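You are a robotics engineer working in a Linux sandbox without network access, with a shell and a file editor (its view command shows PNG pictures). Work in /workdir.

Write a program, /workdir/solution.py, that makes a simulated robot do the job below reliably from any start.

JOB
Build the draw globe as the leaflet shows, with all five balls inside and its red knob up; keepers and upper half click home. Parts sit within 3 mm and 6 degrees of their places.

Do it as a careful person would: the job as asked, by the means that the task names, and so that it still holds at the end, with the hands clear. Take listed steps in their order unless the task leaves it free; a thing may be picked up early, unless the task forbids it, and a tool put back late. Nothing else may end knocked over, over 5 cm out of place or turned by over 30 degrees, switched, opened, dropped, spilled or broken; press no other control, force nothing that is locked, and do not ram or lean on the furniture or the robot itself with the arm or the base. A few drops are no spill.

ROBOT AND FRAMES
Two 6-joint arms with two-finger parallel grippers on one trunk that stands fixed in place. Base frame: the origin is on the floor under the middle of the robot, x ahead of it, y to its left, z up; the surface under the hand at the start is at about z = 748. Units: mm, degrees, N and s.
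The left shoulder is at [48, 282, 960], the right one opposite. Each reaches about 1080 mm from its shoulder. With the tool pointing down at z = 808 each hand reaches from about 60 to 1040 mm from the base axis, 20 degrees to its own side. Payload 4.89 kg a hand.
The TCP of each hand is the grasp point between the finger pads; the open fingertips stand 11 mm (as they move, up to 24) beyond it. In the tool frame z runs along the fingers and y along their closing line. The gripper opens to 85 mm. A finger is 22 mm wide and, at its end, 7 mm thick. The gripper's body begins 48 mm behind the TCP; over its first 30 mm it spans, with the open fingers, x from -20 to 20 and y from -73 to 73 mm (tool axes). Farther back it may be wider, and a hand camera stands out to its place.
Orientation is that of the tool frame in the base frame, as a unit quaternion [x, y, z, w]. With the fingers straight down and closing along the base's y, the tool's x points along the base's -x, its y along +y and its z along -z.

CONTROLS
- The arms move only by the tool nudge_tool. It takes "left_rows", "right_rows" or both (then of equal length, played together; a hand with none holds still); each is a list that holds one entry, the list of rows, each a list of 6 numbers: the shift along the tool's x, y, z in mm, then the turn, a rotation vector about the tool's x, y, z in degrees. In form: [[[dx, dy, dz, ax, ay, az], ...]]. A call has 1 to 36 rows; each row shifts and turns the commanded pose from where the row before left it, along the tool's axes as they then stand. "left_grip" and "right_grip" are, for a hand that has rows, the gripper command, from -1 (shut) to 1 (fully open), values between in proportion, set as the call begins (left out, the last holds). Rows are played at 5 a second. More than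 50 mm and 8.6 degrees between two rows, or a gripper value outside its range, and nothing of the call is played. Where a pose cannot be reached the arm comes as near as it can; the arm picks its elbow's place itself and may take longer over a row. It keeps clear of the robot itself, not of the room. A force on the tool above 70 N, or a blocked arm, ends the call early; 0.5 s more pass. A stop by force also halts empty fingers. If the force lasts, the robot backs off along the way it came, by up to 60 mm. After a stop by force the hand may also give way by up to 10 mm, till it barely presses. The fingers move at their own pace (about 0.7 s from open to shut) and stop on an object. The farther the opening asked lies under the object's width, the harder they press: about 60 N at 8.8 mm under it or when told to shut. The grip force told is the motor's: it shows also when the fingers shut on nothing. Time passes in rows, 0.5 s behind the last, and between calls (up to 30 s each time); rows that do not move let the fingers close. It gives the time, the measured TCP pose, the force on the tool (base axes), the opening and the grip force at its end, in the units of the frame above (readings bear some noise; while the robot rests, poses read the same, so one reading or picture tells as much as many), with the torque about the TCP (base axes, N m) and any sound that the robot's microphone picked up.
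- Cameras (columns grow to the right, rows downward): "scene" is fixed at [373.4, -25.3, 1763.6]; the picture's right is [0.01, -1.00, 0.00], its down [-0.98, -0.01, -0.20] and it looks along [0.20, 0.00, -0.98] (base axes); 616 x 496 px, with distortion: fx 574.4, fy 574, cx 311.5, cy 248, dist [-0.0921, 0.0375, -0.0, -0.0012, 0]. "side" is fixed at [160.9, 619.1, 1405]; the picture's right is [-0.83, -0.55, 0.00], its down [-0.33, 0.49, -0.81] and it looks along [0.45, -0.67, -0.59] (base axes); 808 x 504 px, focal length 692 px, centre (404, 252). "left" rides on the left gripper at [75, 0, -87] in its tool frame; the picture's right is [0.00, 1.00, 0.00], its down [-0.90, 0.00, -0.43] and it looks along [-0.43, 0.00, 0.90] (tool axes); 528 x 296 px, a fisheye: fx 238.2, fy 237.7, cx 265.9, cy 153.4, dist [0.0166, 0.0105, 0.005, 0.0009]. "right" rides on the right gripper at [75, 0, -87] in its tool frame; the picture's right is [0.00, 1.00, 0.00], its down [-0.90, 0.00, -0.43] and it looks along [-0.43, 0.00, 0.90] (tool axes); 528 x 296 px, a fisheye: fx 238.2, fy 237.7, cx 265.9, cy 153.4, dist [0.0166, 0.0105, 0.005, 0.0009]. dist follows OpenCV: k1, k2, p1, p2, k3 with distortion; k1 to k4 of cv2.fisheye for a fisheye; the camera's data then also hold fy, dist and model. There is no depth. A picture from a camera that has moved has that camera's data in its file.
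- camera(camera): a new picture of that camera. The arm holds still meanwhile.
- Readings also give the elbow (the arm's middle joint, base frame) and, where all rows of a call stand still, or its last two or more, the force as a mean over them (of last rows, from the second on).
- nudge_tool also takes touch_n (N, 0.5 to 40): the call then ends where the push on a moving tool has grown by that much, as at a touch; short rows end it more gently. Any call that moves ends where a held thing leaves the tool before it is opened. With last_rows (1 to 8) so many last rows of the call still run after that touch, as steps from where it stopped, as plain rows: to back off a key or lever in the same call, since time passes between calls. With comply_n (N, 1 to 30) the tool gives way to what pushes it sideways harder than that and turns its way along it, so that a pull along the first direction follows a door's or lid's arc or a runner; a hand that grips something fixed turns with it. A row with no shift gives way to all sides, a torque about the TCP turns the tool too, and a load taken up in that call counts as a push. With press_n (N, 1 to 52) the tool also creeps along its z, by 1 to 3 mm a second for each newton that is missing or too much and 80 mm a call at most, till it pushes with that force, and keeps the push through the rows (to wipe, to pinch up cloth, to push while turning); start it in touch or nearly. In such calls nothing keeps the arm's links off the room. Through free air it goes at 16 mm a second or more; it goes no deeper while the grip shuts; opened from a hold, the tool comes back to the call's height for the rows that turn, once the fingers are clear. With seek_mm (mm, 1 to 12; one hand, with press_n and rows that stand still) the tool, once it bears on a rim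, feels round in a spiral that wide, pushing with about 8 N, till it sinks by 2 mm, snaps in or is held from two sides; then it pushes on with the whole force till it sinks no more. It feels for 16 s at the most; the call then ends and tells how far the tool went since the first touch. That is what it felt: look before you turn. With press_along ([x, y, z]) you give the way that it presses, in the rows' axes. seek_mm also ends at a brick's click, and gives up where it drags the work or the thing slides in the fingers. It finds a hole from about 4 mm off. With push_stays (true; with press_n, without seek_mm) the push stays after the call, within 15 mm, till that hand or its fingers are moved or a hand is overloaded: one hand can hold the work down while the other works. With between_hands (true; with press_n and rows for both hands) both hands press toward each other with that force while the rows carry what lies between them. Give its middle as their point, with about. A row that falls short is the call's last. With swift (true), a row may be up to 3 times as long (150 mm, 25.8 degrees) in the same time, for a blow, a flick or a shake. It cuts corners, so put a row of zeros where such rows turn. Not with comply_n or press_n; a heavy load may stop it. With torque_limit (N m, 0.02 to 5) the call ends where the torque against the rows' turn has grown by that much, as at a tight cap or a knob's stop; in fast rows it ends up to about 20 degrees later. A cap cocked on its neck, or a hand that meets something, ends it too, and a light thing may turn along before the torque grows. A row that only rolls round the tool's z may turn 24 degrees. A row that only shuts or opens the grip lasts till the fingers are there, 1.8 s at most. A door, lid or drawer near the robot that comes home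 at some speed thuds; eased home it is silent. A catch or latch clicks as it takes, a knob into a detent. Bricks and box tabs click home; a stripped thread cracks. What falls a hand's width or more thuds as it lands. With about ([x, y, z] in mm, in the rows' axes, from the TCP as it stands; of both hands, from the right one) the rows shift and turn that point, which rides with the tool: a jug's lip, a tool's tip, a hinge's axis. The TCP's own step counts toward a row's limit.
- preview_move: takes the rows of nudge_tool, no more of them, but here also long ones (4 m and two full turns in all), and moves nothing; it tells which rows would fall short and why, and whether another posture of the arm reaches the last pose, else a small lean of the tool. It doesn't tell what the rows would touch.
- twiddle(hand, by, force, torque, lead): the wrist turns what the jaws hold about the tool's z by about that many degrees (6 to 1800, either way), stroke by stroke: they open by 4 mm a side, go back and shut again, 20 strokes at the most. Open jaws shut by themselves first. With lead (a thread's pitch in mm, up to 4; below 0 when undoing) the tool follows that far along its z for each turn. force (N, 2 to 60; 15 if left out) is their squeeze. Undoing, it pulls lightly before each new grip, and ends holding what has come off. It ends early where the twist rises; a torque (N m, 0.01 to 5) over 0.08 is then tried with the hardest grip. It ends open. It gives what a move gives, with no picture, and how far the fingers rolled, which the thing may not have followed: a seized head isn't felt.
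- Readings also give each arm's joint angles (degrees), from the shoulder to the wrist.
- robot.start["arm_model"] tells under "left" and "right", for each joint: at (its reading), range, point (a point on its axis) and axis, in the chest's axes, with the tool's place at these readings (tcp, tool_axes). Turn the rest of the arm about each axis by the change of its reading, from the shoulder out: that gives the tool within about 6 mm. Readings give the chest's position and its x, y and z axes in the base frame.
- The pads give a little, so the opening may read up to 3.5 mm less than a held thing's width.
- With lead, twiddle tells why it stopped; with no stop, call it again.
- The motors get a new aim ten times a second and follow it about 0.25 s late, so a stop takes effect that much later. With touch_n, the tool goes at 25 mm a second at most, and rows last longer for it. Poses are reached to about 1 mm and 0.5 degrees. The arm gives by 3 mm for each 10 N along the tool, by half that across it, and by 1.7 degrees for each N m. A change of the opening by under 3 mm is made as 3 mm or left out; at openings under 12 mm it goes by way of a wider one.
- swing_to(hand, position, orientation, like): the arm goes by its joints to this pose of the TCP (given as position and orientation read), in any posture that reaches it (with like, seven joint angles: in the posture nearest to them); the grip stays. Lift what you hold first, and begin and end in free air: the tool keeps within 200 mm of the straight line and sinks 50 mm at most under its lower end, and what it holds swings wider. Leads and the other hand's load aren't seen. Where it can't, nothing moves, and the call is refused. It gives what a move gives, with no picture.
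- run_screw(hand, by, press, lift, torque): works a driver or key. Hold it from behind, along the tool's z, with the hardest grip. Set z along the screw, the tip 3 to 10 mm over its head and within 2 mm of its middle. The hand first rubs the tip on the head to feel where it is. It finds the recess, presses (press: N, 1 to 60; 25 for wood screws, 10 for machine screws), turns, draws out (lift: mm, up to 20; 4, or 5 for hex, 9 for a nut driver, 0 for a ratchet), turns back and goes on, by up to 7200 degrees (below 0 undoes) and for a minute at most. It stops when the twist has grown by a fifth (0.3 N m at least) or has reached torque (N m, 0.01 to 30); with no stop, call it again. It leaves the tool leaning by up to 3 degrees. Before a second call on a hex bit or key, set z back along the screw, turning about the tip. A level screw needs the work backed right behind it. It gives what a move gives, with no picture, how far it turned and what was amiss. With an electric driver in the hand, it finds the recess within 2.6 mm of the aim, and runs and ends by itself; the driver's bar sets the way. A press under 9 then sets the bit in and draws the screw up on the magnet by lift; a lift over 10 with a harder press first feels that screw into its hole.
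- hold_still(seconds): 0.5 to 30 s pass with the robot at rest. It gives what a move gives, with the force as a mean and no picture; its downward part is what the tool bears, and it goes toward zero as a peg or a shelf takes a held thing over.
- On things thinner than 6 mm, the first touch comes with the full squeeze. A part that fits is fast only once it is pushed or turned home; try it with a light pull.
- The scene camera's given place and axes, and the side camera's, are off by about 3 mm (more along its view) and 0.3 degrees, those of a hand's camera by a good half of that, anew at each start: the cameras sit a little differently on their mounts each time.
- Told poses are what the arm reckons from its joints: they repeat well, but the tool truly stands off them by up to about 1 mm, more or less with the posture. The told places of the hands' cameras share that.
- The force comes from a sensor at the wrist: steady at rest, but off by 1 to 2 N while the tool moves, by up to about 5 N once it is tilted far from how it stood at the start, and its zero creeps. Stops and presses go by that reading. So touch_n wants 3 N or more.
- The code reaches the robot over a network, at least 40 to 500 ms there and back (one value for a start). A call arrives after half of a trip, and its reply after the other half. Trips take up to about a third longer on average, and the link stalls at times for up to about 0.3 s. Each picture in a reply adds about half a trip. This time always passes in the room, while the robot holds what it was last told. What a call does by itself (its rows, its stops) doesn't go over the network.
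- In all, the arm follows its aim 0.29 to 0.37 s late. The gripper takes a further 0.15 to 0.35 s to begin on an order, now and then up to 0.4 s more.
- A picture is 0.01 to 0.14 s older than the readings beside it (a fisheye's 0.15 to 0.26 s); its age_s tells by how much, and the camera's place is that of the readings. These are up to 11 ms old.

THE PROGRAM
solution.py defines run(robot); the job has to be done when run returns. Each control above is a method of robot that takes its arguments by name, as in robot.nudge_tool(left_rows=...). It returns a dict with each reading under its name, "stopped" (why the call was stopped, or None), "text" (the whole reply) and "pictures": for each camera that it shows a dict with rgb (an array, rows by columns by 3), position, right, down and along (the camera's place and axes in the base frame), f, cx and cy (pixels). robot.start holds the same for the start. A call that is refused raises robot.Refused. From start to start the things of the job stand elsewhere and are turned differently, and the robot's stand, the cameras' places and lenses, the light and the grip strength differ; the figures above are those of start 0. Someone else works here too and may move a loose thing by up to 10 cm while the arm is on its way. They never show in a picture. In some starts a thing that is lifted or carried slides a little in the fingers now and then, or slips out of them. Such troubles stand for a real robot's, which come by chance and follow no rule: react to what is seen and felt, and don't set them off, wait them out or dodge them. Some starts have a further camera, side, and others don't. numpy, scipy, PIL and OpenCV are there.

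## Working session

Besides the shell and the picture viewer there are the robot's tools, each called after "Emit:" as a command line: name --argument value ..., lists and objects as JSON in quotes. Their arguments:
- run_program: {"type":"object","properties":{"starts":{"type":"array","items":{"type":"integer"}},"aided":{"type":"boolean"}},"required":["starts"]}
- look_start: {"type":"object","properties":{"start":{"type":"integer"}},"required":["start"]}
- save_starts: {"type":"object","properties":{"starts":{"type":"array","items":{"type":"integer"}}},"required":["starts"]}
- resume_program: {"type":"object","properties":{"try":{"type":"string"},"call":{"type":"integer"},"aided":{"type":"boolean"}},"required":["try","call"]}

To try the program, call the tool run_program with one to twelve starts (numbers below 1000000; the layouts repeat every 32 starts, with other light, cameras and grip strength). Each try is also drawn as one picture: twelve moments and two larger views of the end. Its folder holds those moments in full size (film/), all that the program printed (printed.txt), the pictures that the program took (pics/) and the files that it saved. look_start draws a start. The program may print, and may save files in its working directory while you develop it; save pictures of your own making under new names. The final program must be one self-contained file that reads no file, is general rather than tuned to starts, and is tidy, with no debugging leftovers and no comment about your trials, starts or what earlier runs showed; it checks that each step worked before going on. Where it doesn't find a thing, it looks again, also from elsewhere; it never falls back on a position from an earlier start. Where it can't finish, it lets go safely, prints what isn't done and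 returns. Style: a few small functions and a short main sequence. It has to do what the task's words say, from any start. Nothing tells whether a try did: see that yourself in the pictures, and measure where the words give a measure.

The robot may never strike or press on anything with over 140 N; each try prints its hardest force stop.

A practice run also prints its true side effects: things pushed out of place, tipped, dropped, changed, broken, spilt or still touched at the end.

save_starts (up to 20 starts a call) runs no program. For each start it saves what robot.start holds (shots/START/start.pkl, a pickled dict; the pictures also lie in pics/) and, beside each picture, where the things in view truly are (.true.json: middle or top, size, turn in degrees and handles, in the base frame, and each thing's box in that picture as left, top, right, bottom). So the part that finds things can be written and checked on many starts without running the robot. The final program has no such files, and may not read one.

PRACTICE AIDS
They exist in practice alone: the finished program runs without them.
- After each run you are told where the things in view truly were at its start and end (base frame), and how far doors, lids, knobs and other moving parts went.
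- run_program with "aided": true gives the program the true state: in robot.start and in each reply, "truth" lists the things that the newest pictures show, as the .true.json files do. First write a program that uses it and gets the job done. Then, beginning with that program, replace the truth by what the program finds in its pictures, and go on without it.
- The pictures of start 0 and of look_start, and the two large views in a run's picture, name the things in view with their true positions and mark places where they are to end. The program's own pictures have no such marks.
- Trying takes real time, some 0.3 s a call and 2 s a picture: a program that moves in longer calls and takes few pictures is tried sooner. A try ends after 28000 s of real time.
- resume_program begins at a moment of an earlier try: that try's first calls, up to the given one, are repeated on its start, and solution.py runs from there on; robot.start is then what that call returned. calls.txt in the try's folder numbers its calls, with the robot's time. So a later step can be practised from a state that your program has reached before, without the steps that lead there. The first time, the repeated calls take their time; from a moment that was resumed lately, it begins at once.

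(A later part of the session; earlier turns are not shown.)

```bash
cd /workdir && ls && wc -l src/*.py
```

```text
__pycache__
build.sh
common.py
crop.py
dev.py
exp
meas.py
mock.py
mont.py
par.sh
pics
runs
shots
solution.py
src
start0
sv.py
t1.py
t10.py
t2.py
t3.py
t4.py
t5.py
t6.py
t7.py
t8.py
t9.py
v
  189 src/a_geometry.py
  184 src/b_models.py
  212 src/c_vision.py
   93 src/d_find.py
  166 src/e_arm.py
   58 src/f_plan.py
  189 src/g_cell.py
  231 src/h_steps.py
 1322 total
```

```bash
cd /workdir && cat src/a_*.py src/b_*.py
```

```text
"""Builds the draw globe: finds each part with the hand cameras, plans a grasp and fits it."""
import collections
import functools
import itertools

import cv2
import numpy as np
from scipy import ndimage
from scipy.spatial.transform import Rotation

X, Y, Z = np.eye(3)
inv = np.linalg.inv


# ------------------------------------------------------------------ poses and solids

def pose(at=(0, 0, 0), turn=(0, 0, 0)):
    """A 4x4 pose from a place (mm) and a rotation vector (degrees)."""
    matrix = np.eye(4)
    matrix[:3, :3] = Rotation.from_rotvec(turn, degrees=True).as_matrix()
    matrix[:3, 3] = at
    return matrix


def turned(axis, degrees):
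    return pose(turn=axis * degrees)


def turn_of(matrix):
    return Rotation.from_matrix(matrix[:3, :3]).as_rotvec(degrees=True)


def nudge(pivot, values):
    """The motion that shifts by three values and turns by three more, in the pivot's axes."""
    return pivot @ pose(values[:3], values[3:]) @ inv(pivot)


def carry(frame, points):
    return points @ frame[:3, :3].T + frame[:3, 3]


def length(vectors):
    return np.sqrt(np.einsum('...i,...i->...', vectors, vectors))


def unit(vectors):
    return vectors / np.maximum(length(vectors), 1e-9)[..., None]


def box(x, y, z, frame=np.eye(4)):
    """A block; each extent is a (low, high) pair or a width about the middle."""
    spans = np.array([s if np.ndim(s) else (-s / 2, s / 2) for s in (x, y, z)], float)
    return 'box', frame @ pose(spans.mean(1)), np.diff(spans)[:, 0] / 2


def rod(radius, span, frame=np.eye(4)):
    """A cylinder along the frame's z."""
    return ('rod',) + box(2 * radius, 2 * radius, span, frame)[1:]


def ball(radius, at=(0, 0, 0)):
    return 'ball', pose(at), np.full(3, float(radius))


def solid_distance(solid, points):
    kind, frame, half = solid
    local = (points - frame[:3, 3]) @ frame[:3, :3]
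    if kind == 'ball':
        return length(local) - half[0]
    if kind == 'rod':
        local[..., 0] = local[..., 1] = length(local[..., :2])
    over = np.abs(local) - half
    inside = np.minimum(np.maximum(np.maximum(over[..., 0], over[..., 1]), over[..., 2]), 0)
    return length(np.maximum(over[..., kind == 'rod':], 0)) + inside


def solid_edges(solid, step):
    """Points on a solid's edges: rows of place, tangent and the two faces' normals."""
    kind, frame, half = solid
    rows = []
    if kind == 'box':
        for (t, a, b), i, j in itertools.product([(X, Y, Z), (Y, Z, X), (Z, X, Y)], (-1, 1), (-1, 1)):
            count = max(2, round(2 * half @ t / step))
            rows += [[(t * ((2 * k + 1) / count - 1) + i * a + j * b) * half, t, i * a, j * b]
                     for k in range(count)]
    if kind == 'rod':
        for angle, i in itertools.product(np.arange(0, 2 * np.pi, step / half[0]), (-1, 1)):
            out = X * np.cos(angle) + Y * np.sin(angle)
            rows.append([(out + i * Z) * half, np.cross(Z, out), out, i * Z])
    rows = np.reshape(rows, (-1, 4, 3)) @ frame[:3, :3].T
    rows[:, 0] += frame[:3, 3]
    return rows


def solid_skin(solid, step):
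    """Points on a solid's curved faces: rows of place and normal."""
    kind, frame, half = solid
    rows = np.zeros((0, 2, 3))
    if kind == 'rod':
        count = max(2, round(2 * half[2] / step))
        angle, height = np.meshgrid(np.arange(36) * np.pi / 18, (2 * np.arange(count) + 1) / count - 1)
        out = np.stack([np.cos(angle), np.sin(angle), 0 * angle], -1).reshape(-1, 3)
        rows = np.stack([(out + height.reshape(-1, 1) * Z) * half, out], 1)
    if kind == 'ball':
        height = np.linspace(-1, 1, 400)
        angle, across = np.arange(400) * 2.39996, np.sqrt(1 - height ** 2)
        out = np.stack([across * np.cos(angle), across * np.sin(angle), height], 1)
        rows = np.stack([out * half, out], 1)
    rows = rows @ frame[:3, :3].T
    rows[:, 0] += frame[:3, 3]
    return rows


class Shape:
    """Solids less holes. `marks` only add edges; `bulk` only takes up room (glass, margins)."""

    def __init__(self, solids, holes=(), marks=(), bulk=(), step=3.0):
        self.solids, self.holes, self.bulk = list(solids), list(holes), list(bulk)
        self.marks, self.step = list(marks), step
        corners = np.array(list(itertools.product((-1, 1), repeat=3)))
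        corners = np.vstack([carry(frame, corners * half) for _, frame, half in self.solids + self.bulk])
        self.bounds = box(*zip(corners.min(0), corners.max(0)))

    def distance(self, points, with_bulk=False):
        solids = self.solids + self.bulk * with_bulk
        result = np.min([solid_distance(s, points) for s in solids], 0, initial=1e4)
        for hole in self.holes:
            result = np.maximum(result, -solid_distance(hole, points))
        return result

    def surface(self, step):
        """Points all over the outside, about `step` apart."""
        points = []
        for kind, frame, half in self.solids + self.bulk:
            grid = itertools.product(*[np.linspace(-1, 1, max(2, round(2 * h / step) + 1)) for h in half])
            cube = np.array([p for p in grid if np.abs(p).max() == 1])
            rounded = slice({'box': 0, 'rod': 2, 'ball': 3}[kind])
            cube[:, rounded] = unit(cube[:, rounded]) * np.abs(cube[:, rounded]).max(1, keepdims=True, initial=0)
            points.append(carry(frame, cube * half))
        points = np.vstack(points)
        return points[np.abs(self.distance(points, True)) < 0.05]

    def points(self):
        return self.surface(1.5 + length(self.bounds[2]) / 12)

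    def hulls(self):
        return [Shape([solid]).surface(max(10, solid[2].max() / 8)) for solid in self.solids]

    def creases(self):
        rows = np.vstack([solid_edges(s, self.step) for s in self.solids + self.holes])
        filled = sum(self.distance(rows[:, 0] + 0.1 * (i * rows[:, 2] + j * rows[:, 3])) < 0
                     for i in (-1, 1) for j in (-1, 1))
        marked = [solid_edges(s, self.step) for s in self.marks]
        return np.vstack([rows[filled % 2 == 1]] + marked)[:, :2]

    def skin(self):
        rows = np.vstack([solid_skin(s, self.step) for s in self.solids])
        return rows[np.abs(self.distance(rows[:, 0])) < 0.05]


class Thing:
    """A shape at a pose; `doubt` is by how many mm it may really stand out beyond that."""

    def __init__(self, shape, where, doubt=1.0):
        self.shape, self.pose, self.doubt = shape, where, doubt

    @property
    def middle(self):
        return carry(self.pose, self.shape.bounds[1][:3, 3])

    def distance(self, points, with_bulk=False, reach=40):
        """Distance from the thing; beyond `reach` that from its bounding box will do."""
        local = carry(inv(self.pose), points)
        result = solid_distance(self.shape.bounds, local)
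        near = result < reach
        if near.any():
            result[near] = self.shape.distance(local[near], with_bulk)
        return result


def distance(things, points, with_bulk=False):
    result = np.full(points.shape[:-1], 1e4)
    for thing in things:
        result = np.minimum(result, thing.distance(points, with_bulk))
    return result


# ------------------------------------------------------------------ the hand

CAMERA_MOUNT = pose((75, 0, -87), -25.5 * Y) @ turned(Z, 90)
ALONG_X = turned(Y, 90)
DOWN = turned(Y, 180)


def fingertip(gap):
    """How far the fingertips stand beyond the TCP at this opening."""
    return np.sqrt(57.5 ** 2 - (gap / 2 - 5.5) ** 2) - 33


def finger_solids(gap):
    """The two pads, and the links behind them."""
    tip, pad = fingertip(gap), gap / 2
    sides = np.eye(4), turned(Z, 180)
    pads = [box(22, (pad, pad + 7.5), (tip - 37.5, tip), side) for side in sides]
    links = [box(width, (pad + inner, pad + outer), (tip - back, tip - front), side) for side in sides
             for width, inner, outer, back, front in
             [(15, 7, 15, 37.5, 10), (28, 2, 24, 48, 36), (40, 0, 31, 85, 44)]]
    return pads, links


PALM = [rod(38, (-150, -63)), box(40, 60, (-70, -48))]
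CAMERA_BODY = [box(44, 36, (-40, 3), CAMERA_MOUNT), box((30, 80), 24, (-125, -100))]
PAD_EDGES = np.array([((x, y * side, z), along) for side in (-1, 1) for x, y, z, along in
                      [(x, y, z, Z) for x, y in ((-11, 42.55), (11, 44.1)) for z in range(-22, 5, 2)]
                      + [(x, 42.55, z, X) for x in range(-6, 7, 2) for z in (10.7, -26.8)]])


@functools.cache
def gripper_shape(gap):
    pads, links = finger_solids(gap)
    return Shape(pads + links + PALM)


@functools.cache
def gripper_points(gap):
    """Points on the hand, each with the extra room that it wants: rows of x, y, z, room."""
    pads, links = finger_solids(gap)
    rows = []
    for solids, step, room in (pads, 3.5, 0), (links, 8, 2), (PALM + CAMERA_BODY, 14, 8):
        points = Shape(solids).surface(step)
        rows.append(np.c_[points, np.full(len(points), room)])
    return np.vstack(rows)


# ------------------------------------------------------------------ the bench and the kit

def socket(x, y, size, foot, top):
    """The four walls of a holder."""
    (long, wide), at, wall = size, pose((x, y, 0)), 4.3
    return [wall_box for side in (at, at @ turned(Z, 180)) for wall_box in
            (box((long / 2 - wall, long / 2), wide, (foot, top), side),
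             box(long - 2 * wall, (wide / 2 - wall, wide / 2), (foot, top), side))]


TABLE_HEIGHT = 740
BENCH = Shape(
    [box((-165, 135), (125, 290), (0, 8)), box((-165, 135), (-295, -125), (0, 8)),
     box((-160, -100), 60, (0, 4)), *socket(-130, 0, (55, 27), 4, 16),
     *socket(-45, 190, (33, 25), 8, 26), *socket(-45, 255, (33, 25), 8, 26),
     *socket(-120, 190, (20, 24.5), 8, 16), *socket(-120, 255, (20, 24.5), 8, 16)],
    bulk=[rod(22, (8, 15), pose((65, 208, 0)))]
    + [rod(8, (8, 16), pose((x, y, 0))) for x, y in
       [(-125, -155), (-125, -210), (-125, -265), (-70, -183), (-70, -237)]],
    step=6)
TABLE = Shape([box((-207, 600), 2400, (-60, 0))])
LEANING = pose(154 * X, 28.5 * Y)
LEAFLET = Shape([box((0, 3), 420, (0, 306), LEANING)], bulk=[box((0, 200), 420, (0, 306), LEANING)], step=8)
SHIRTS = Shape([box((-142, 66), (366, 600), (0, 62))])
OTHER_KIT = Shape([box((-165, 135), (-1000, -360), (0, 8)), rod(27, (8, 35), pose((-60, -410, 0))),
                   box((-145, -115), (-500, -395), (8, 26)), rod(25, (8, 60), pose((65, -445, 0))),
                   rod(55, (45, 114), pose((65, -445, 0))), box((48, 82), (-540, -350), (105, 115)),
                   box((0, 200), (-1000, -400), (0, 306), LEANING)])

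BASE = Shape([box(190, 110, (0, 24))],
             [box((x - 7.6, x + 7.6), 23.4, (6, 24)) for x in (-73, 73)], step=4)
UPRIGHT = Shape([box(14, 34, (18, 117.8)), box(14, 22, (0, 18))], [box(14, 10, (100, 117.8))])
KEEPER = Shape([box(16, 34, 12), box(13.4, 9, (-14.5, -6))], step=2)
WHEEL = Shape([rod(21.6, 16, ALONG_X)], marks=[box(16, 15.6, 15.6)], step=2)
BALL = Shape([ball(7.5)])
LOWER_HALF = Shape(
    [rod(54, 13.6), rod(6.8, 129, ALONG_X), rod(4, 166, ALONG_X),
     box((82.5, 100), 8, 8), box((-100, -82.5), 8, 8)],
    [rod(47, 13.6), ball(47), box(110, 110, (6.8, 60))],
    marks=[rod(19, (-44.6, -44.5))], bulk=[ball(50), rod(18, (-56, -47))])
UPPER_HALF = Shape([rod(54, (7, 12)), rod(46, (0, 7)), rod(12, (55, 73))],
                   [rod(43, (0, 12)), box(110, 110, (-60, 0))], bulk=[ball(50, (0, 0, 7))])


def spins(axis, step):
    return [turned(axis, angle) for angle in range(0, 360, step)]


class Kind:
    """A kind of thing. It may lie in any of its `rests`; `twins` are the turns that leave it the
    same. `pinches` are frames whose y is a line along which the fingers may close on it, each
    with the width there; the fingers come in at the `angles`, `depths` and `offsets` about it."""

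    def __init__(self, name, shape, colour, rests, twins, slack, pinches=(), angles=(), depths=(), offsets=(0,)):
        self.name, self.shape, self.colour, self.slack = name, shape, colour, slack
        self.rests, self.twins = np.array(rests), np.array(twins)
        self.choices = pinches, angles, depths, offsets
        self.size = length(shape.bounds[2])

    def apart(self, one, other):
        """By how many mm and how many degrees two poses of it differ."""
        shift = length(carry(one, self.shape.bounds[1][:3, 3]) - carry(other, self.shape.bounds[1][:3, 3]))
        trace = np.trace((inv(one) @ other @ self.twins)[:, :3, :3], axis1=1, axis2=2).max()
        return np.array([shift, np.degrees(np.arccos(min(1, (trace - 1) / 2)))])

    def probes(self):
        """Points inside it, just outside it, on its edges and on its surface."""
        random = np.random.default_rng(0)
        _, frame, half = self.shape.bounds
        margin = 4 + self.size / 20
        points = carry(frame, random.uniform(-1, 1, (30000, 3)) * (half + margin + 2))
        depth = self.shape.distance(points)
        return (points[depth < -1.5][:60], points[np.abs(depth - margin) < 2][:60],
                random.permutation(self.shape.creases[:, 0])[:120],
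                random.permutation(self.shape.points)[:100])

    def grips(self):
        """The TCP's poses on the part, the widths there, and the shares of the best contact."""
        pad = np.array(list(itertools.product(np.linspace(-10, 10, 11), (-0.5, 0.5), np.arange(-31, 0, 1.5))))
        found = []
        for (frame, width), angle, depth, offset in itertools.product(*self.choices):
            tip = frame @ DOWN @ turned(Y, angle) @ pose((offset, 0, depth))
            contact = (self.shape.distance(carry(tip, pad * (1, width, 1))) < 0.8) @ (1 - (pad[:, 0] / 13) ** 2)
            for flip in spins(Z, 180):
                grip = tip @ pose(-fingertip(width) * Z) @ flip
                if self.shape.distance(carry(grip, gripper_points(width + 8)[::3, :3]), True).min() > 1:
                    found.append((grip, width, contact))
        grips, widths, contacts = map(np.array, zip(*found))
        return grips, widths, contacts / contacts.max()


class Part(Thing):
    def __init__(self, kind, where):
        super().__init__(kind.shape, where, doubt=3)
        self.kind, self.fitted = kind, False

    def settle(self, supports):
        """Lays it level, and onto its support, if it nearly lies so."""
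        up, middle = self.pose[2, :3], self.middle
        level = unit(np.where(np.abs(up) < 0.05, 0, up))
        self.pose = self.pose @ pose(turn=np.degrees(np.cross(level, up)))
        self.pose = pose(middle - self.middle) @ self.pose
        gap = distance(supports, carry(self.pose, self.shape.points), True).min()
        if abs(gap) < 3:
            self.pose = pose(-gap * Z) @ self.pose


DARK, WOOD, WALNUT, RED, YELLOW, EDGE, ROOM = range(7)
LEVEL = [np.eye(4)]
ANY_FACE = [*spins(X, 180), turned(X, 90), turned(Y, 90)]
HALF_TURNS = spins(Z, 180)
FIXED = 1e-3
SLIDING, ROLLING = (4, 4, FIXED, FIXED, FIXED, 3), (3, 3, 1.5, FIXED, FIXED, FIXED)
ROCKING, TUMBLING = (3, 3, 1.5, 2, 2, 4), (3, 3, 1.5, 5, 5, 5)
ALL_ROUND = range(-165, 181, 15)
BENCHES = Kind('bench', BENCH, WOOD, LEVEL, LEVEL, SLIDING)
BASES = Kind('base', BASE, WALNUT, LEVEL, HALF_TURNS, SLIDING)
UPRIGHTS = Kind('upright', UPRIGHT, WOOD, ANY_FACE, HALF_TURNS, TUMBLING,
                [(pose(z * Z, yaw * Z), width) for z in (65, 100) for yaw, width in ((0, 34), (90, 14))],
                ALL_ROUND, (0, 4, 8, 15))
KEEPERS = Kind('keeper', KEEPER, DARK, ANY_FACE, HALF_TURNS, TUMBLING,
               [(np.eye(4), 34), (turned(Z, 90), 16)],
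               ALL_ROUND, (-2.5, -1.5, -0.5, 1, 3, 5), (-3, 0, 3))
WHEELS = Kind('hand wheel', WHEEL, DARK, [ALONG_X, *spins(X, 30)[:3]],
              [a @ b for a in spins(X, 90) for b in HALF_TURNS], TUMBLING,
              [(spin, 43) for spin in spins(X, 15)[:12]], ALL_ROUND, (-1, 2, 6, 10), (-4, 0, 4))
BALLS = Kind('ball', BALL, YELLOW, LEVEL, spins(Z, 30), ROLLING, [(spin, 15) for spin in spins(Z, 15)[:12]],
             (-45, -30, -15, 0, 15, 30, 45), (2, 3.5, 5), (-8, -5, 0, 5, 8))
LOWER_HALVES = Kind('lower half', LOWER_HALF, RED, LEVEL, HALF_TURNS, ROCKING,
                    [(turned(Z, side + yaw) @ pose(51 * Y), 8) for side in (0, 180) for yaw in (-40, -20, 0, 20, 40)],
                    (-15, 0, 15), (2, 4))
UPPER_HALVES = Kind('upper half', UPPER_HALF, RED, LEVEL, spins(Z, 5), ROCKING,
                    [(spin @ pose(66 * Z), 24) for spin in spins(Z, 20)[:9]], (-15, 0, 15), (4, 7))
```

```bash
cd /workdir && cat src/c_*.py src/d_*.py
```

```text
# ------------------------------------------------------------------ pictures

EDGE_CONTRAST = 0.015
GAMMA = 2.2


def ramp(values, zero, one):
    return ((values - zero) / (one - zero)).clip(0, 1)


class View:
    """A hand camera's picture, with the hand's own fingers as they stood in it."""

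    def __init__(self, picture, arm):
        self.arm, self.hand, self.told = arm, gripper_shape(round(arm.gap)), np.eye(4)
        self.told[:3] = np.stack([picture[key] for key in ('right', 'down', 'along', 'position')], 1)
        self.focal = np.array([picture['f'], picture['fy']])
        self.centre = np.array([picture['cx'], picture['cy']])
        self.lens = np.array(picture['dist'])
        self.rgb = cv2.GaussianBlur(picture['rgb'].astype(np.float32), (0, 0), 0.6)
        light = cv2.GaussianBlur((picture['rgb'].astype(np.float32) / 255 + 0.1) ** GAMMA, (0, 0), 0.6)
        across, down = (cv2.Scharr(light, -1, dx, 1 - dx, scale=1 / 32) for dx in (1, 0))
        faint = (EDGE_CONTRAST * GAMMA * cv2.GaussianBlur(light, (0, 0), 2)) ** 2
        self.tensor = np.stack([across * across, across * down, down * down, faint], -1).mean(2)

    @property
    def tool(self):
        return pose(self.arm.offset) @ self.told @ inv(CAMERA_MOUNT)

    @property
    def camera(self):
        return self.tool @ self.arm.mount

    def colours(self):
        """Per pixel: how much it looks like each colour, like an edge and like wood in shade."""
        logs = np.log(self.rgb + 8)
        neutral = self.rgb[(np.abs(np.diff(logs)).max(-1) < 0.15) & (self.rgb.min(-1) > 110)]
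        white = np.percentile(np.vstack([neutral, np.full((500, 3), 200)]), 70, axis=0)
        red, yellow = np.moveaxis(-np.diff(logs - np.log(white + 8)), -1, 0)
        light = (self.rgb / white).max(-1)
        wood = ramp(red, 0.04, 0.1) * ramp(yellow, 0.1, 0.2) * ramp(yellow - red, -0.04, 0.03)
        patches = ramp(yellow - np.abs(red), 0.18, 0.32) * ramp(red, -0.05, 0) * ramp(light, 0.5, 0.7)
        edge = np.sqrt(self.tensor[..., 0] + self.tensor[..., 2])
        around = cv2.GaussianBlur(edge, (0, 0), 3)
        return np.stack([
            ramp(light, 0.7, 0.5) * ramp(np.abs(red), 0.13, 0.07) * ramp(np.abs(yellow), 0.2, 0.1),
            wood,
            ramp(light, 0.9, 0.7) * ramp(red, 0.03, 0.1) * ramp(yellow, 0.35, 0.22),
            ramp(red - yellow, 0.15, 0.45),
            cv2.erode(cv2.dilate(patches, np.ones((9, 9))), np.ones((7, 7))),
            cv2.GaussianBlur((edge - around) / (around + 1.5 * np.sqrt(self.tensor[..., 3])), (0, 0), 0.7),
            ramp(light / np.median([1, *light[wood > 0.9]]), 0.92, 0.78)], -1).astype(np.float32)

    def cues(self, backdrop):
        """The colours, less the lit wood of the backdrop, and last where they count at all."""
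        cues, everywhere = self.colours.copy(), np.moveaxis(np.indices(self.rgb.shape[:2])[::-1], 0, -1)
        cues[..., WOOD] *= 1 - 0.75 * self.covered(backdrop) * (1 - cues[..., -1])
        cues[..., -1] = 1
        return cues * (self.within(everywhere) & ~self.covered([Thing(self.hand, self.tool)]))[..., None]

    def covered(self, things):
        mask = np.zeros(self.rgb.shape[:2], np.uint8)
        for thing in things:
            for hull in thing.shape.hulls:
                local = carry(inv(self.camera) @ thing.pose, hull)
                spots = self.pixels(local[unit(local)[:, 2] > 0.2]).astype(np.int32)
                if len(spots):
                    cv2.fillConvexPoly(mask, cv2.convexHull(spots), 1)
        return cv2.dilate(mask, np.ones((7, 7))) > 0

    def pixels(self, local):
        """Where points given in the camera's frame appear."""
        aside = length(local[..., :2]) + 1e-9
        angle = np.arctan2(aside, local[..., 2])
        bent = angle * (1 + np.polyval([*self.lens[::-1], 0], angle ** 2))
        return local[..., :2] * (bent / aside)[..., None] * self.focal + self.centre

    def project(self, points):
        return self.pixels(carry(inv(self.camera), points))

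    def within(self, pixels):
        size = np.array(self.rgb.shape[1::-1])
        return ((pixels > 2) & (pixels < size - 3)).all(-1) & (length(pixels - self.centre) < 262)

    def sees(self, points, things=()):
        """Which points lie in the picture with none of the things, nor the hand, before them."""
        seen, rays = self.within(self.project(points)), self.camera[:3, 3] - points
        sight = points[::10, None] + np.linspace(0, 1, 20)[:, None] * rays[::10, None]
        things = [thing for thing in (Thing(self.hand, self.tool), *things)
                  if thing.distance(sight, reach=-np.inf).min(initial=np.inf) < 20]
        depth, rays = length(rays) - 25, unit(rays)
        gone = np.full(len(points), 0.7)
        for _ in range(40):
            active = np.flatnonzero(seen & (gone < depth))
            if not len(active):
                break
            room = distance(things, points[active] + gone[active, None] * rays[active])
            seen[active] = room > -0.02
            gone[active] += np.maximum(room, 0.3 * gone[active].clip(max=12))
        return seen

    def outline(self, thing, others=()):
        """The thing's edges that show here, as places and tangents in its own frame."""
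        eye = carry(inv(thing.pose), self.camera[:3, 3])
        skin = thing.shape.skin
        rays = unit(eye - skin[:, 0])
        rim = np.abs((rays * skin[:, 1]).sum(1)) < 0.087
        rims = np.stack([skin[rim, 0] + 0.05 * skin[rim, 1], np.cross(skin[rim, 1], rays[rim])], 1)
        edges = np.vstack([thing.shape.creases, rims])
        edges = edges[np.abs((unit(eye - edges[:, 0]) * edges[:, 1]).sum(1)) < 0.97]
        return edges[self.sees(carry(thing.pose, edges[:, 0]), {thing, *others})]

    def edge_normals(self, placing, edges):
        """Pixels of the edges under a thing-to-camera placing, and the normals to them there."""
        spots = self.pixels(carry(placing, edges[:, 0]))
        along = unit(self.pixels(carry(placing, edges[:, 0] + 0.1 * edges[:, 1])) - spots)
        return spots, along[:, ::-1] * (1, -1)

    def nearest_edges(self, spots, normals, spread):
        """How far along each normal the picture's edge lies (pixels), and how sure that is."""
        steps = np.arange(-np.ceil(5 * spread) - 1, np.ceil(5 * spread) + 2) / 2
        line = (spots[:, None] + steps[:, None] * normals[:, None]).astype(np.float32)
        tensor = cv2.remap(self.tensor, line, None, cv2.INTER_CUBIC)
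        nx, ny = normals.T[..., None]
        facing = (tensor[..., 0] * nx * nx + 2 * tensor[..., 1] * nx * ny + tensor[..., 2] * ny * ny).clip(1e-9)
        total = np.maximum(tensor[..., 0] + tensor[..., 2], facing)
        slope = np.sqrt(facing)
        before, here, after = slope[:, :-2], slope[:, 1:-1], slope[:, 2:]
        peak = (here > before) & (here >= after)
        offset = steps[1:-1] + peak * 0.25 * (before - after) / np.minimum(before - 2 * here + after, -1e-9)
        strength = (facing / (total + tensor[..., 3]))[:, 1:-1] ** 3
        weight = peak * strength * np.exp(-0.5 * (offset / spread) ** 2)
        vote = weight * np.sqrt(here)
        return (vote * offset).sum(1) / (vote.sum(1) + 1e-9), weight.max(1)


def match_edges(sightings, slack, spreads):
    """Least-squares fit of parameters, each held near zero by its slack, to the pictures' edges.

    A sighting is (view, edges, placing), where placing(parameters) leads into the camera's frame.
    """
    values, nudges = np.zeros(len(slack)), 0.01 * np.eye(len(slack))
    for spread in spreads:
        normal_matrix = np.diag(np.array(slack, float) ** -2)
        pull = -normal_matrix @ values
        for view, edges, placing in (sighting for sighting in sightings if len(sighting[1])):
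            spots, normals = view.edge_normals(placing(values), edges)
            offsets, weights = view.nearest_edges(spots, normals, spread)
            weights *= min(1, 40 / len(edges))
            moved = view.pixels(np.array([carry(placing(values + n), edges[:, 0]) for n in nudges]))
            rates = ((moved - spots) * normals).sum(-1) / 0.01
            normal_matrix += rates * weights @ rates.T
            pull += rates @ (weights * offsets)
        values += np.linalg.solve(normal_matrix, pull)
    return values


def refine(group, views, others, slack, pivot=None):
    """Moves the things together onto the pictures' edges, within about `slack`: three shifts and
    three turns in the pivot's axes."""
    pivot = pose(group[0].middle) if pivot is None else pivot
    for spreads in (3, 2, 1.5), (1, 1, 0.7, 0.7):
        sightings = [(view, view.outline(thing, [*group, *others]), lambda values, view=view, thing=thing:
                      inv(view.camera) @ nudge(pivot, values) @ thing.pose) for view in views for thing in group]
        motion = nudge(pivot, match_edges(sightings, slack, spreads))
        for thing in group:
            thing.pose = motion @ thing.pose


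def calibrate(arm, views, things):
    """Fits how the camera sits on the hand and how far off the arm reckons, from its open pads
    and from things whose places are known."""
    def mount(values):
        return arm.mount @ pose(values[:3], values[3:6])

    for spreads in (3, 2, 2), (1.5, 1, 1, 0.7, 0.7):
        sightings = [(view, PAD_EDGES, lambda values: inv(mount(values))) for view in views]
        sightings += [(view, view.outline(thing, things), lambda values, view=view, thing=thing:
                       inv(pose(values[6:]) @ view.tool @ mount(values)) @ thing.pose)
                      for view in views for thing in things]
        values = match_edges(sightings, np.repeat((1.5, 0.3, 2), 3), spreads)
        arm.mount, arm.offset = mount(values), arm.offset + values[6:]


def edge_share(thing, views, others=()):
    """How much of the thing's outline the pictures bear out."""
    weights = [np.zeros(10)]
    for view in views:
        edges = view.outline(thing, others)
        if len(edges):
            weights.append(view.nearest_edges(*view.edge_normals(inv(view.camera) @ thing.pose, edges), 0.8)[1])
    return np.concatenate(weights).mean()


def colour_at(points, colour, views, things):
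    """The colour's cue at the points, once for each view that shows them."""
    return [view.colours[round(row), round(column), colour] for view in views
            for column, row in view.project(points[view.sees(points, things)])]


def likeness(part, views, others):
    """About 1 where the views show the part at its pose, near 0 where not; NaN if it is hidden."""
    inside = carry(part.pose, part.kind.probes[0])
    colours = colour_at(inside, part.kind.colour, views, [other for other in others if other is not part])
    if len(colours) < len(inside) / 4:
        return np.nan
    if part.kind is BALLS:
        return np.mean(colours) + edge_share(part, views, others) / 2
    return min(1, 2 * np.mean(colours)) * edge_share(part, views, others) / 0.55


# ------------------------------------------------------------------ finding things

class Evidence:
    """A block of space; each cell holds the mean of the cues that the views show there."""

    def __init__(self, views, region, step, supports, backdrop=()):
        _, frame, half = region
        cells = np.moveaxis(np.indices((2 * half / step).astype(int) + 1), 0, -1)
        self.views, self.supports = views, supports
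        self.frame = frame @ pose(-half) @ np.diag([step, step, step, 1])
        self.places = carry(self.frame, cells).astype(np.float32)
        total = 0
        for view in views:
            local = carry(inv(view.camera).astype(np.float32), self.places.reshape(len(cells), -1, 3))
            cues = cv2.remap(view.cues(backdrop), view.pixels(local).astype(np.float32), None, cv2.INTER_LINEAR)
            total += cues * (300 / length(local).clip(250))[..., None] ** 3
        self.cues = (total / (total[..., -1:] + 0.3)).reshape(*cells.shape[:3], -1)
        self.cues[[0, -1]] = self.cues[:, [0, -1]] = self.cues[:, :, [0, -1]] = -0.5
        for thing in {*supports, *backdrop}:
            self.explain(thing)
        self.cues[..., ROOM] = distance(supports, self.places, True)

    def explain(self, thing):
        """Takes a known thing's room out of the evidence."""
        depth = thing.distance(self.places, True, reach=2)
        self.cues[depth < 1, :ROOM] = self.cues[depth < 1, :ROOM].clip(max=-0.01)
        self.cues[depth < -1.5, :ROOM] = -0.5

    def sample(self, poses, points, cue):
        cells = (inv(self.frame) @ poses).astype(np.float32)
        at = cells[:, :3, :3] @ points.T.astype(np.float32) + cells[:, :3, 3:] + 0.5
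        at = np.ravel_multi_index(at.astype(np.int32).transpose(1, 0, 2), self.cues.shape[:3], mode='clip')
        return self.cues.reshape(-1, self.cues.shape[3])[at, cue]

    def score(self, kind, poses):
        """High where a part has its colour inside, none outside, edges on its own, and a support."""
        inside, outside, edges, room = map(functools.partial(self.sample, poses), kind.probes,
                                           (kind.colour, kind.colour, EDGE, ROOM))
        return (inside.mean(1) - outside.clip(0).sum(1) / ((outside >= 0).sum(1) + 1)
                + 2 * edges.sum(1) / max(1, edges.shape[1]) - 0.04 * (np.abs(room.min(1)) - 1.5).clip(0))

    def guesses(self, kind, count):
        """The likeliest different poses, by hill climbing from many places of the right colour."""
        random, swarm = np.random.default_rng(0), 2000 + 8000 * len(kind.rests) * bool(len(kind.probes[2]))
        odds = self.cues[..., kind.colour].clip(0) ** 2 * (0.03 + self.cues[..., EDGE].clip(0))
        odds = (odds * (self.cues[..., ROOM] < 2 * kind.size)).ravel() + 1e-9
        seeds = self.places.reshape(-1, 3)[random.choice(len(odds), swarm, p=odds / odds.sum(dtype=float))]
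        leaning = (random.random(swarm) < 0.4) & (len(kind.rests) > 1)
        free = leaning[:, None] | (Z > 0)
        turns = (Rotation.from_rotvec(random.normal(0, 0.4, (swarm, 3)) * free)
                 * Rotation.from_rotvec(random.uniform(0, 2 * np.pi, (swarm, 1)) * Z))
        poses = random.choice(kind.rests, swarm)
        poses[:, :3, :3] = turns.as_matrix() @ poses[:, :3, :3]
        poses[:, :3, 3] = seeds - np.einsum('nij,nj->ni', poses[:, :3, :3], random.choice(kind.probes[0], swarm))
        for _ in range(3):
            poses[:, 2, 3] -= self.sample(poses, kind.probes[3], ROOM).min(1)
        scores, middle = np.full(swarm, -np.inf), kind.shape.bounds[1][:3, 3]
        for stride in np.geomspace(3 + kind.size / 10, 0.5, 80):
            steps = random.normal(0, stride, (2, len(poses), 3)) * (random.random((2, len(poses), 3)) < 0.6)
            trials = poses.copy()
            trials[:, :3, :3] = Rotation.from_rotvec(steps[0] * free / kind.size).as_matrix() @ poses[:, :3, :3]
            steps[1, ~free[:, 0], 2] *= 0.3
            trials[:, :3, 3] += steps[1] + (poses - trials)[:, :3, :3] @ middle
            tried = self.score(kind, trials) - 0.03 * free[:, 0]
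            poses[tried > scores], scores = trials[tried > scores], np.maximum(tried, scores)
            keep = np.argsort(-scores)[:int(0.9 * len(scores)) + 60]
            poses, scores, free = poses[keep], scores[keep], free[keep]
        found, flip = [], nudge(pose(middle), [0, 0, 0, *180 * (Y if len(kind.rests) > 1 else Z)])
        for where in poses:
            near = [apart for other in found if (apart := kind.apart(where, other))[0] < kind.size]
            if len(found) < count and len(near) < 3 and all((apart > (5, 20)).any() for apart in near):
                found += [where, where @ flip] if not near and kind.apart(where, where @ flip)[1] > 20 else [where]
        return found

    def find(self, kind, known, count=9):
        """The best fit of a part of this kind, and its likeness."""
        fits = []
        for where in self.guesses(kind, count):
            part, merit = Part(kind, where), self.score(kind, where[None])[0]
            views = nearest_views(self.views, part.middle)
            part.settle(self.supports)
            refine([part], views, known, kind.slack)
            part.settle(self.supports)
            like = np.nan_to_num(likeness(part, views, known))
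            fits.append((like + min(merit, self.score(kind, part.pose[None])[0] + 0.15), part, like))
        return max(fits, key=lambda fit: fit[0])[1:]


def nearest_views(views, point):
    views = [view for view in views if view.sees(point[None])[0]]
    return sorted(views, key=lambda view: length(view.camera[:3, 3] - point))[:5]
```

```bash
cd /workdir && cat src/e_*.py src/f_*.py
```

```text
# ------------------------------------------------------------------ the arms

class Trouble(Exception):
    """A step that did not go as planned."""


def blend(start, goal, spin, step):
    """Poses on the straight way to `goal`, going round by `spin` degrees about the tool's z."""
    swing = turn_of(inv(start) @ goal @ turned(Z, -spin))
    shift = goal[:3, 3] - start[:3, 3]
    count = int(max(length(shift) / step, (length(swing) + abs(spin)) / 7.5)) + 1
    return [pose(t * shift) @ start @ pose(turn=t * swing) @ turned(Z, t * spin)
            for t in np.arange(1, count + 1) / count]


class Arm:
    """One arm: where it can reach, what room it takes up, and its calls to the robot."""

    def __init__(self, robot, name):
        self.robot, self.name = robot, name
        self.side = 1 if name == 'left' else -1
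        self.mount, self.offset, self.bias = CAMERA_MOUNT, np.zeros(3), np.zeros(3)
        self.reading, self.load, self.hold, self.clicked = robot.start, None, None, False
        self.tool = self.measured

        model = robot.start['arm_model'][name]
        points, sideways = np.array(model['point']), np.array(model['axis'][1])
        in_plane = points - np.outer(points @ sideways, sideways)
        self.shoulder = points[0] + robot.start['chest position']
        self.offsets = (points[[3, 4, 5]] - points[0]) @ sideways
        self.upper_arm, self.forearm = length(in_plane[3] - in_plane[1]), length(in_plane[4] - in_plane[3])
        self.hand = abs((points[5] - model['tcp']) @ model['axis'][6])
        self.wrist = length(np.cross(points[5] - model['tcp'], model['axis'][6]))

    @property
    def gap(self):
        return self.reading[f'{self.name}_finger_gap']

    @property
    def force(self):
        return np.array(self.reading[f'{self.name}_contact_force'])

    @property
    def measured(self):
        turn = Rotation.from_quat(self.reading[f'{self.name}_orientation']).as_rotvec(degrees=True)
        return pose(self.reading[f'{self.name}_position'] + self.offset + self.bias, turn)

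    def look(self):
        """Takes a picture; its place also tells the tool's pose more finely than the readings do."""
        view = View(self.robot.camera(camera=self.name)['pictures'][self.name], self)
        self.bias = self.bias + 0.5 * (view.tool[:3, 3] - self.measured[:3, 3])
        self.follow(view.tool)
        return view

    def follow(self, tool):
        self.tool = tool
        if self.load:
            self.load.pose = tool @ self.hold

    def posture(self, tools):
        """For tool poses: reachable or not, the last joint's angle, and the joints' places."""
        axis, centre = tools[:, :3, 2], tools[:, :3, 3] - self.hand * tools[:, :3, 2]
        out = centre - self.shoulder
        radius = np.maximum(length(out[:, :2]), 140)
        heading = np.arctan2(out[:, 1], out[:, 0]) - np.arcsin(self.offsets[2] / radius)
        ahead = np.outer(np.cos(heading), X) + np.outer(np.sin(heading), Y)
        sideways = np.cross(Z, ahead)
        link = np.cross(axis, sideways)
        slant, link = length(link), unit(link)
        twist = np.degrees(np.arctan2((np.cross(link, -tools[:, :3, 0]) * axis).sum(1),
                                      (link * -tools[:, :3, 0]).sum(1)))
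        wrist = centre - self.wrist * link
        reach = wrist - self.offsets[2] * sideways - self.shoulder
        span = length(reach)
        along = (self.upper_arm ** 2 - self.forearm ** 2 + span ** 2) / (2 * span)
        rise = np.sqrt((self.upper_arm ** 2 - along ** 2).clip(0))
        elbow = self.shoulder + along[:, None] * unit(reach) + rise[:, None] * np.cross(unit(reach), sideways)
        reachable = ((span < 0.975 * (self.upper_arm + self.forearm)) & (span > 240) & (radius > 260)
                     & (np.abs(twist) < 165) & (slant > 0.3) & ((link * ahead).sum(1) > -0.2))
        chain = [elbow + self.offsets[0] * sideways, self.shoulder + reach + self.offsets[1] * sideways,
                 wrist, centre, centre + 65 * axis]
        return reachable, twist, np.stack(chain, 1)

    def strain(self, tools):
        """How awkward tool poses are: far tilted, far twisted or out of reach."""
        reachable, twist, _ = self.posture(tools)
        tilt = np.degrees(np.arccos(-tools[:, 2, 2].clip(-1, 1)))
        return np.where(reachable & (tilt < 85), (tilt / 45) ** 2 / 2 + (tilt / 60) ** 6 + (twist / 155) ** 8, np.inf)

    def risk(self, tools, things, gap=None):
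        """For each tool pose: 0 with arm, hand and load far from the things, 1 at a touch."""
        tools = np.reshape(tools, (-1, 4, 4))
        reachable, _, chain = self.posture(tools)
        shares = np.linspace(0, 1, 5)[:, None, None, None]
        links = chain[:, :-1] * shares + chain[:, 1:] * (1 - shares)
        points = gripper_points(round(self.gap if gap is None else gap))
        if self.load and gap is None:
            points = np.vstack([points, np.pad(carry(self.hold, self.load.shape.points), ((0, 0), (0, 1)))])
        placed = points[:, :3] @ tools[:, :3, :3].transpose(0, 2, 1) + tools[:, None, :3, 3]
        total = np.where(reachable, 0.0, 100.0)
        for thing in things:
            room = (thing.distance(links, True, reach=110) - 70).min((0, 2))
            near = reachable & ((thing.distance(placed[:, ::40], reach=-1e9).min(1)) < 70)
            room[near] = np.minimum(room[near], (thing.distance(placed[near], True) - points[:, 3]).min(1))
            total += np.where(room > 0, np.exp(-room.clip(0) / thing.doubt), 1 - room)
        return total

    def way(self, start, goal, step):
        twists = self.posture(np.array([start, goal]))[1]
        return blend(start, goal, twists[1] - twists[0], step)

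    def play(self, tools, settle=2, gap=None, **options):
        """Runs through the poses; tells whether it got through without being stopped."""
        steps = [inv(a) @ b for a, b in zip([self.tool, *tools], tools)]
        rows = [[*map(float, step[:3, 3]), *map(float, turn_of(step))] for step in steps] + [[0.0] * 6] * settle
        if gap is not None:
            options[f'{self.name}_grip'] = float(np.clip(gap / 42.5 - 1, -1, 1))
        for first in range(0, len(rows), 36):
            self.reading = self.robot.nudge_tool(**{f'{self.name}_rows': [rows[first:first + 36]]}, **options)
            self.clicked |= 'snap' in str(self.reading.get('heard'))
            if self.reading['stopped']:
                break
        goal = [self.tool, *tools][-1]
        error = inv(goal) @ self.measured
        astray = max(length(error[:3, 3]), length(turn_of(error))) > 1.5
        self.follow(self.measured if astray or self.reading['stopped'] or 'press_n' in options else goal)
        if self.load and self.gap < 4:
            part, self.load = self.load, None
            part.pose = pose((*part.middle[:2], TABLE_HEIGHT + 10))
            raise Trouble('it slipped out of the fingers')
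        return not self.reading['stopped']

    def move(self, goal, step=30, **options):
        return self.play(self.way(self.tool, goal, step), **options)

    def shift(self, offset, step=15, **options):
        return self.move(pose(offset) @ self.tool, step, **options)

    def set_gap(self, gap):
        self.play([], settle=1, gap=gap)

    def press(self, force, direction, **options):
        self.play([], settle=6, press_n=force, press_along=(direction @ self.tool[:3, :3]).tolist(), **options)

    def route(self, goal, things, overhead):
        """A way to `goal` clear of the things: straight if short, else up, across and down."""
        start = self.tool
        far = length(goal[:3, 3] - start[:3, 3]) > 130
        allowed = 0.05 + 1.2 * self.risk([start, goal], things).max()
        best = np.inf, None
        for height in [0, *np.arange(max(start[2, 3], goal[2, 3]), 1200, 25)]:
            corners = [start, *[pose(Z * max(0, height - end[2, 3])) @ end for end in (start, goal)], goal]
            legs = list(zip(corners, corners[1:]))
            risk = self.risk([tool for leg in legs for tool in self.way(*leg, 12)], things).max()
            if far:
                risk += self.risk([corners[1], *self.way(*legs[1], 40)], [overhead]).max()
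            if risk < best[0]:
                up, across, down = [self.way(*leg, 40) for leg in legs]
                best = risk, up + up[-1:] + across + across[-1:] + down if height else across
            if risk < allowed:
                break
        if best[0] > allowed + 0.5:
            raise Trouble(f'the {self.name} arm has no clear way')
        return best[1]


# ------------------------------------------------------------------ choosing a grasp

Grasp = collections.namedtuple('Grasp', 'cost arm part grip width seat')
PLAY = 10
STANDOFF = 32
GOOD, HOPELESS = 8, 22


def way_in(tool):
    """Upward, as nearly as the space between the pads allows."""
    return unit(Z - tool[:3, 1] * tool[2, 1])


def awkwardness(arm, tools):
    """The arm's strain at the tool poses, which it must also be able to reach from well above."""
    flat = tools.reshape(-1, 4, 4)
    above = flat.copy()
    above[:, 2, 3] = (flat[:, 2, 3] + 60).clip(TABLE_HEIGHT + 240)
    return np.maximum(arm.strain(flat), arm.strain(above)).reshape(tools.shape[:-2])


def best_seat(arm, places, width, entry, things, limit=HOPELESS):
    """Of the tool poses at which a held part could be let go: the least cost, and which it is."""
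    strains, best = awkwardness(arm, places), (np.inf, 0)
    for tried, index in enumerate(np.argsort(strains)):
        if strains[index] >= min(limit, best[0] - 0.3 * tried):
            break
        way = [pose(offset) @ places[index] for offset in
               (0 * Z, STANDOFF / 2 * entry, STANDOFF * entry, STANDOFF * entry + 40 * Z, 30 * way_in(places[index]))]
        risk = max(arm.risk(way[:4], things, width).max(), arm.risk(way[::4], things, width + PLAY).max())
        best = min(best, (strains[index] + 10 * risk, index))
    return best


def best_grasp(arm, part, seats, entry, things):
    """The safest grip that takes the part from where it lies to one of the seats."""
    grips, widths, contacts = part.kind.grips
    seats = np.array([seat @ twin for seat in seats for twin in part.kind.twins[::len(part.kind.twins) // 13 + 1]])
    picks, places = part.pose @ grips, seats @ grips[:, None]
    at_part = awkwardness(arm, picks) + 4 * (1 - contacts)
    at_seat = awkwardness(arm, places).min(1)
    corners = np.array([(x, y, 0) for x in (-11, 0, 11) for y in (-1, 1)]) * (
        (widths[:, None, None] / 2 + 6) * Y + X) + fingertip(widths)[:, None, None] * Z
    room = distance(things, corners @ picks[:, :3, :3].transpose(0, 2, 1) + picks[:, None, :3, 3], True).min(1)
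    least = at_part + at_seat + np.where(room > 0.3, 10 * np.exp(-room.clip(0)), np.inf)
    best = Grasp(HOPELESS, arm, part, None, None, None)
    for tried, i in enumerate(np.argsort(least)):
        if least[i] >= best.cost - 0.02 * tried * (best.grip is not None):
            break
        descent = [pose(way_in(picks[i]) * rise) @ picks[i] for rise in (0, 10, 25, 50)]
        cost = at_part[i] + 10 * max(arm.risk(descent, things, widths[i] + PLAY).max(),
                                     arm.risk([picks[i], pose(25 * Z) @ picks[i]], things, widths[i]).max())
        more, j = best_seat(arm, places[i], widths[i], entry, things, best.cost - cost)
        if cost + more < best.cost:
            best = Grasp(cost + more, arm, part, grips[i], widths[i], seats[j])
    return best
```

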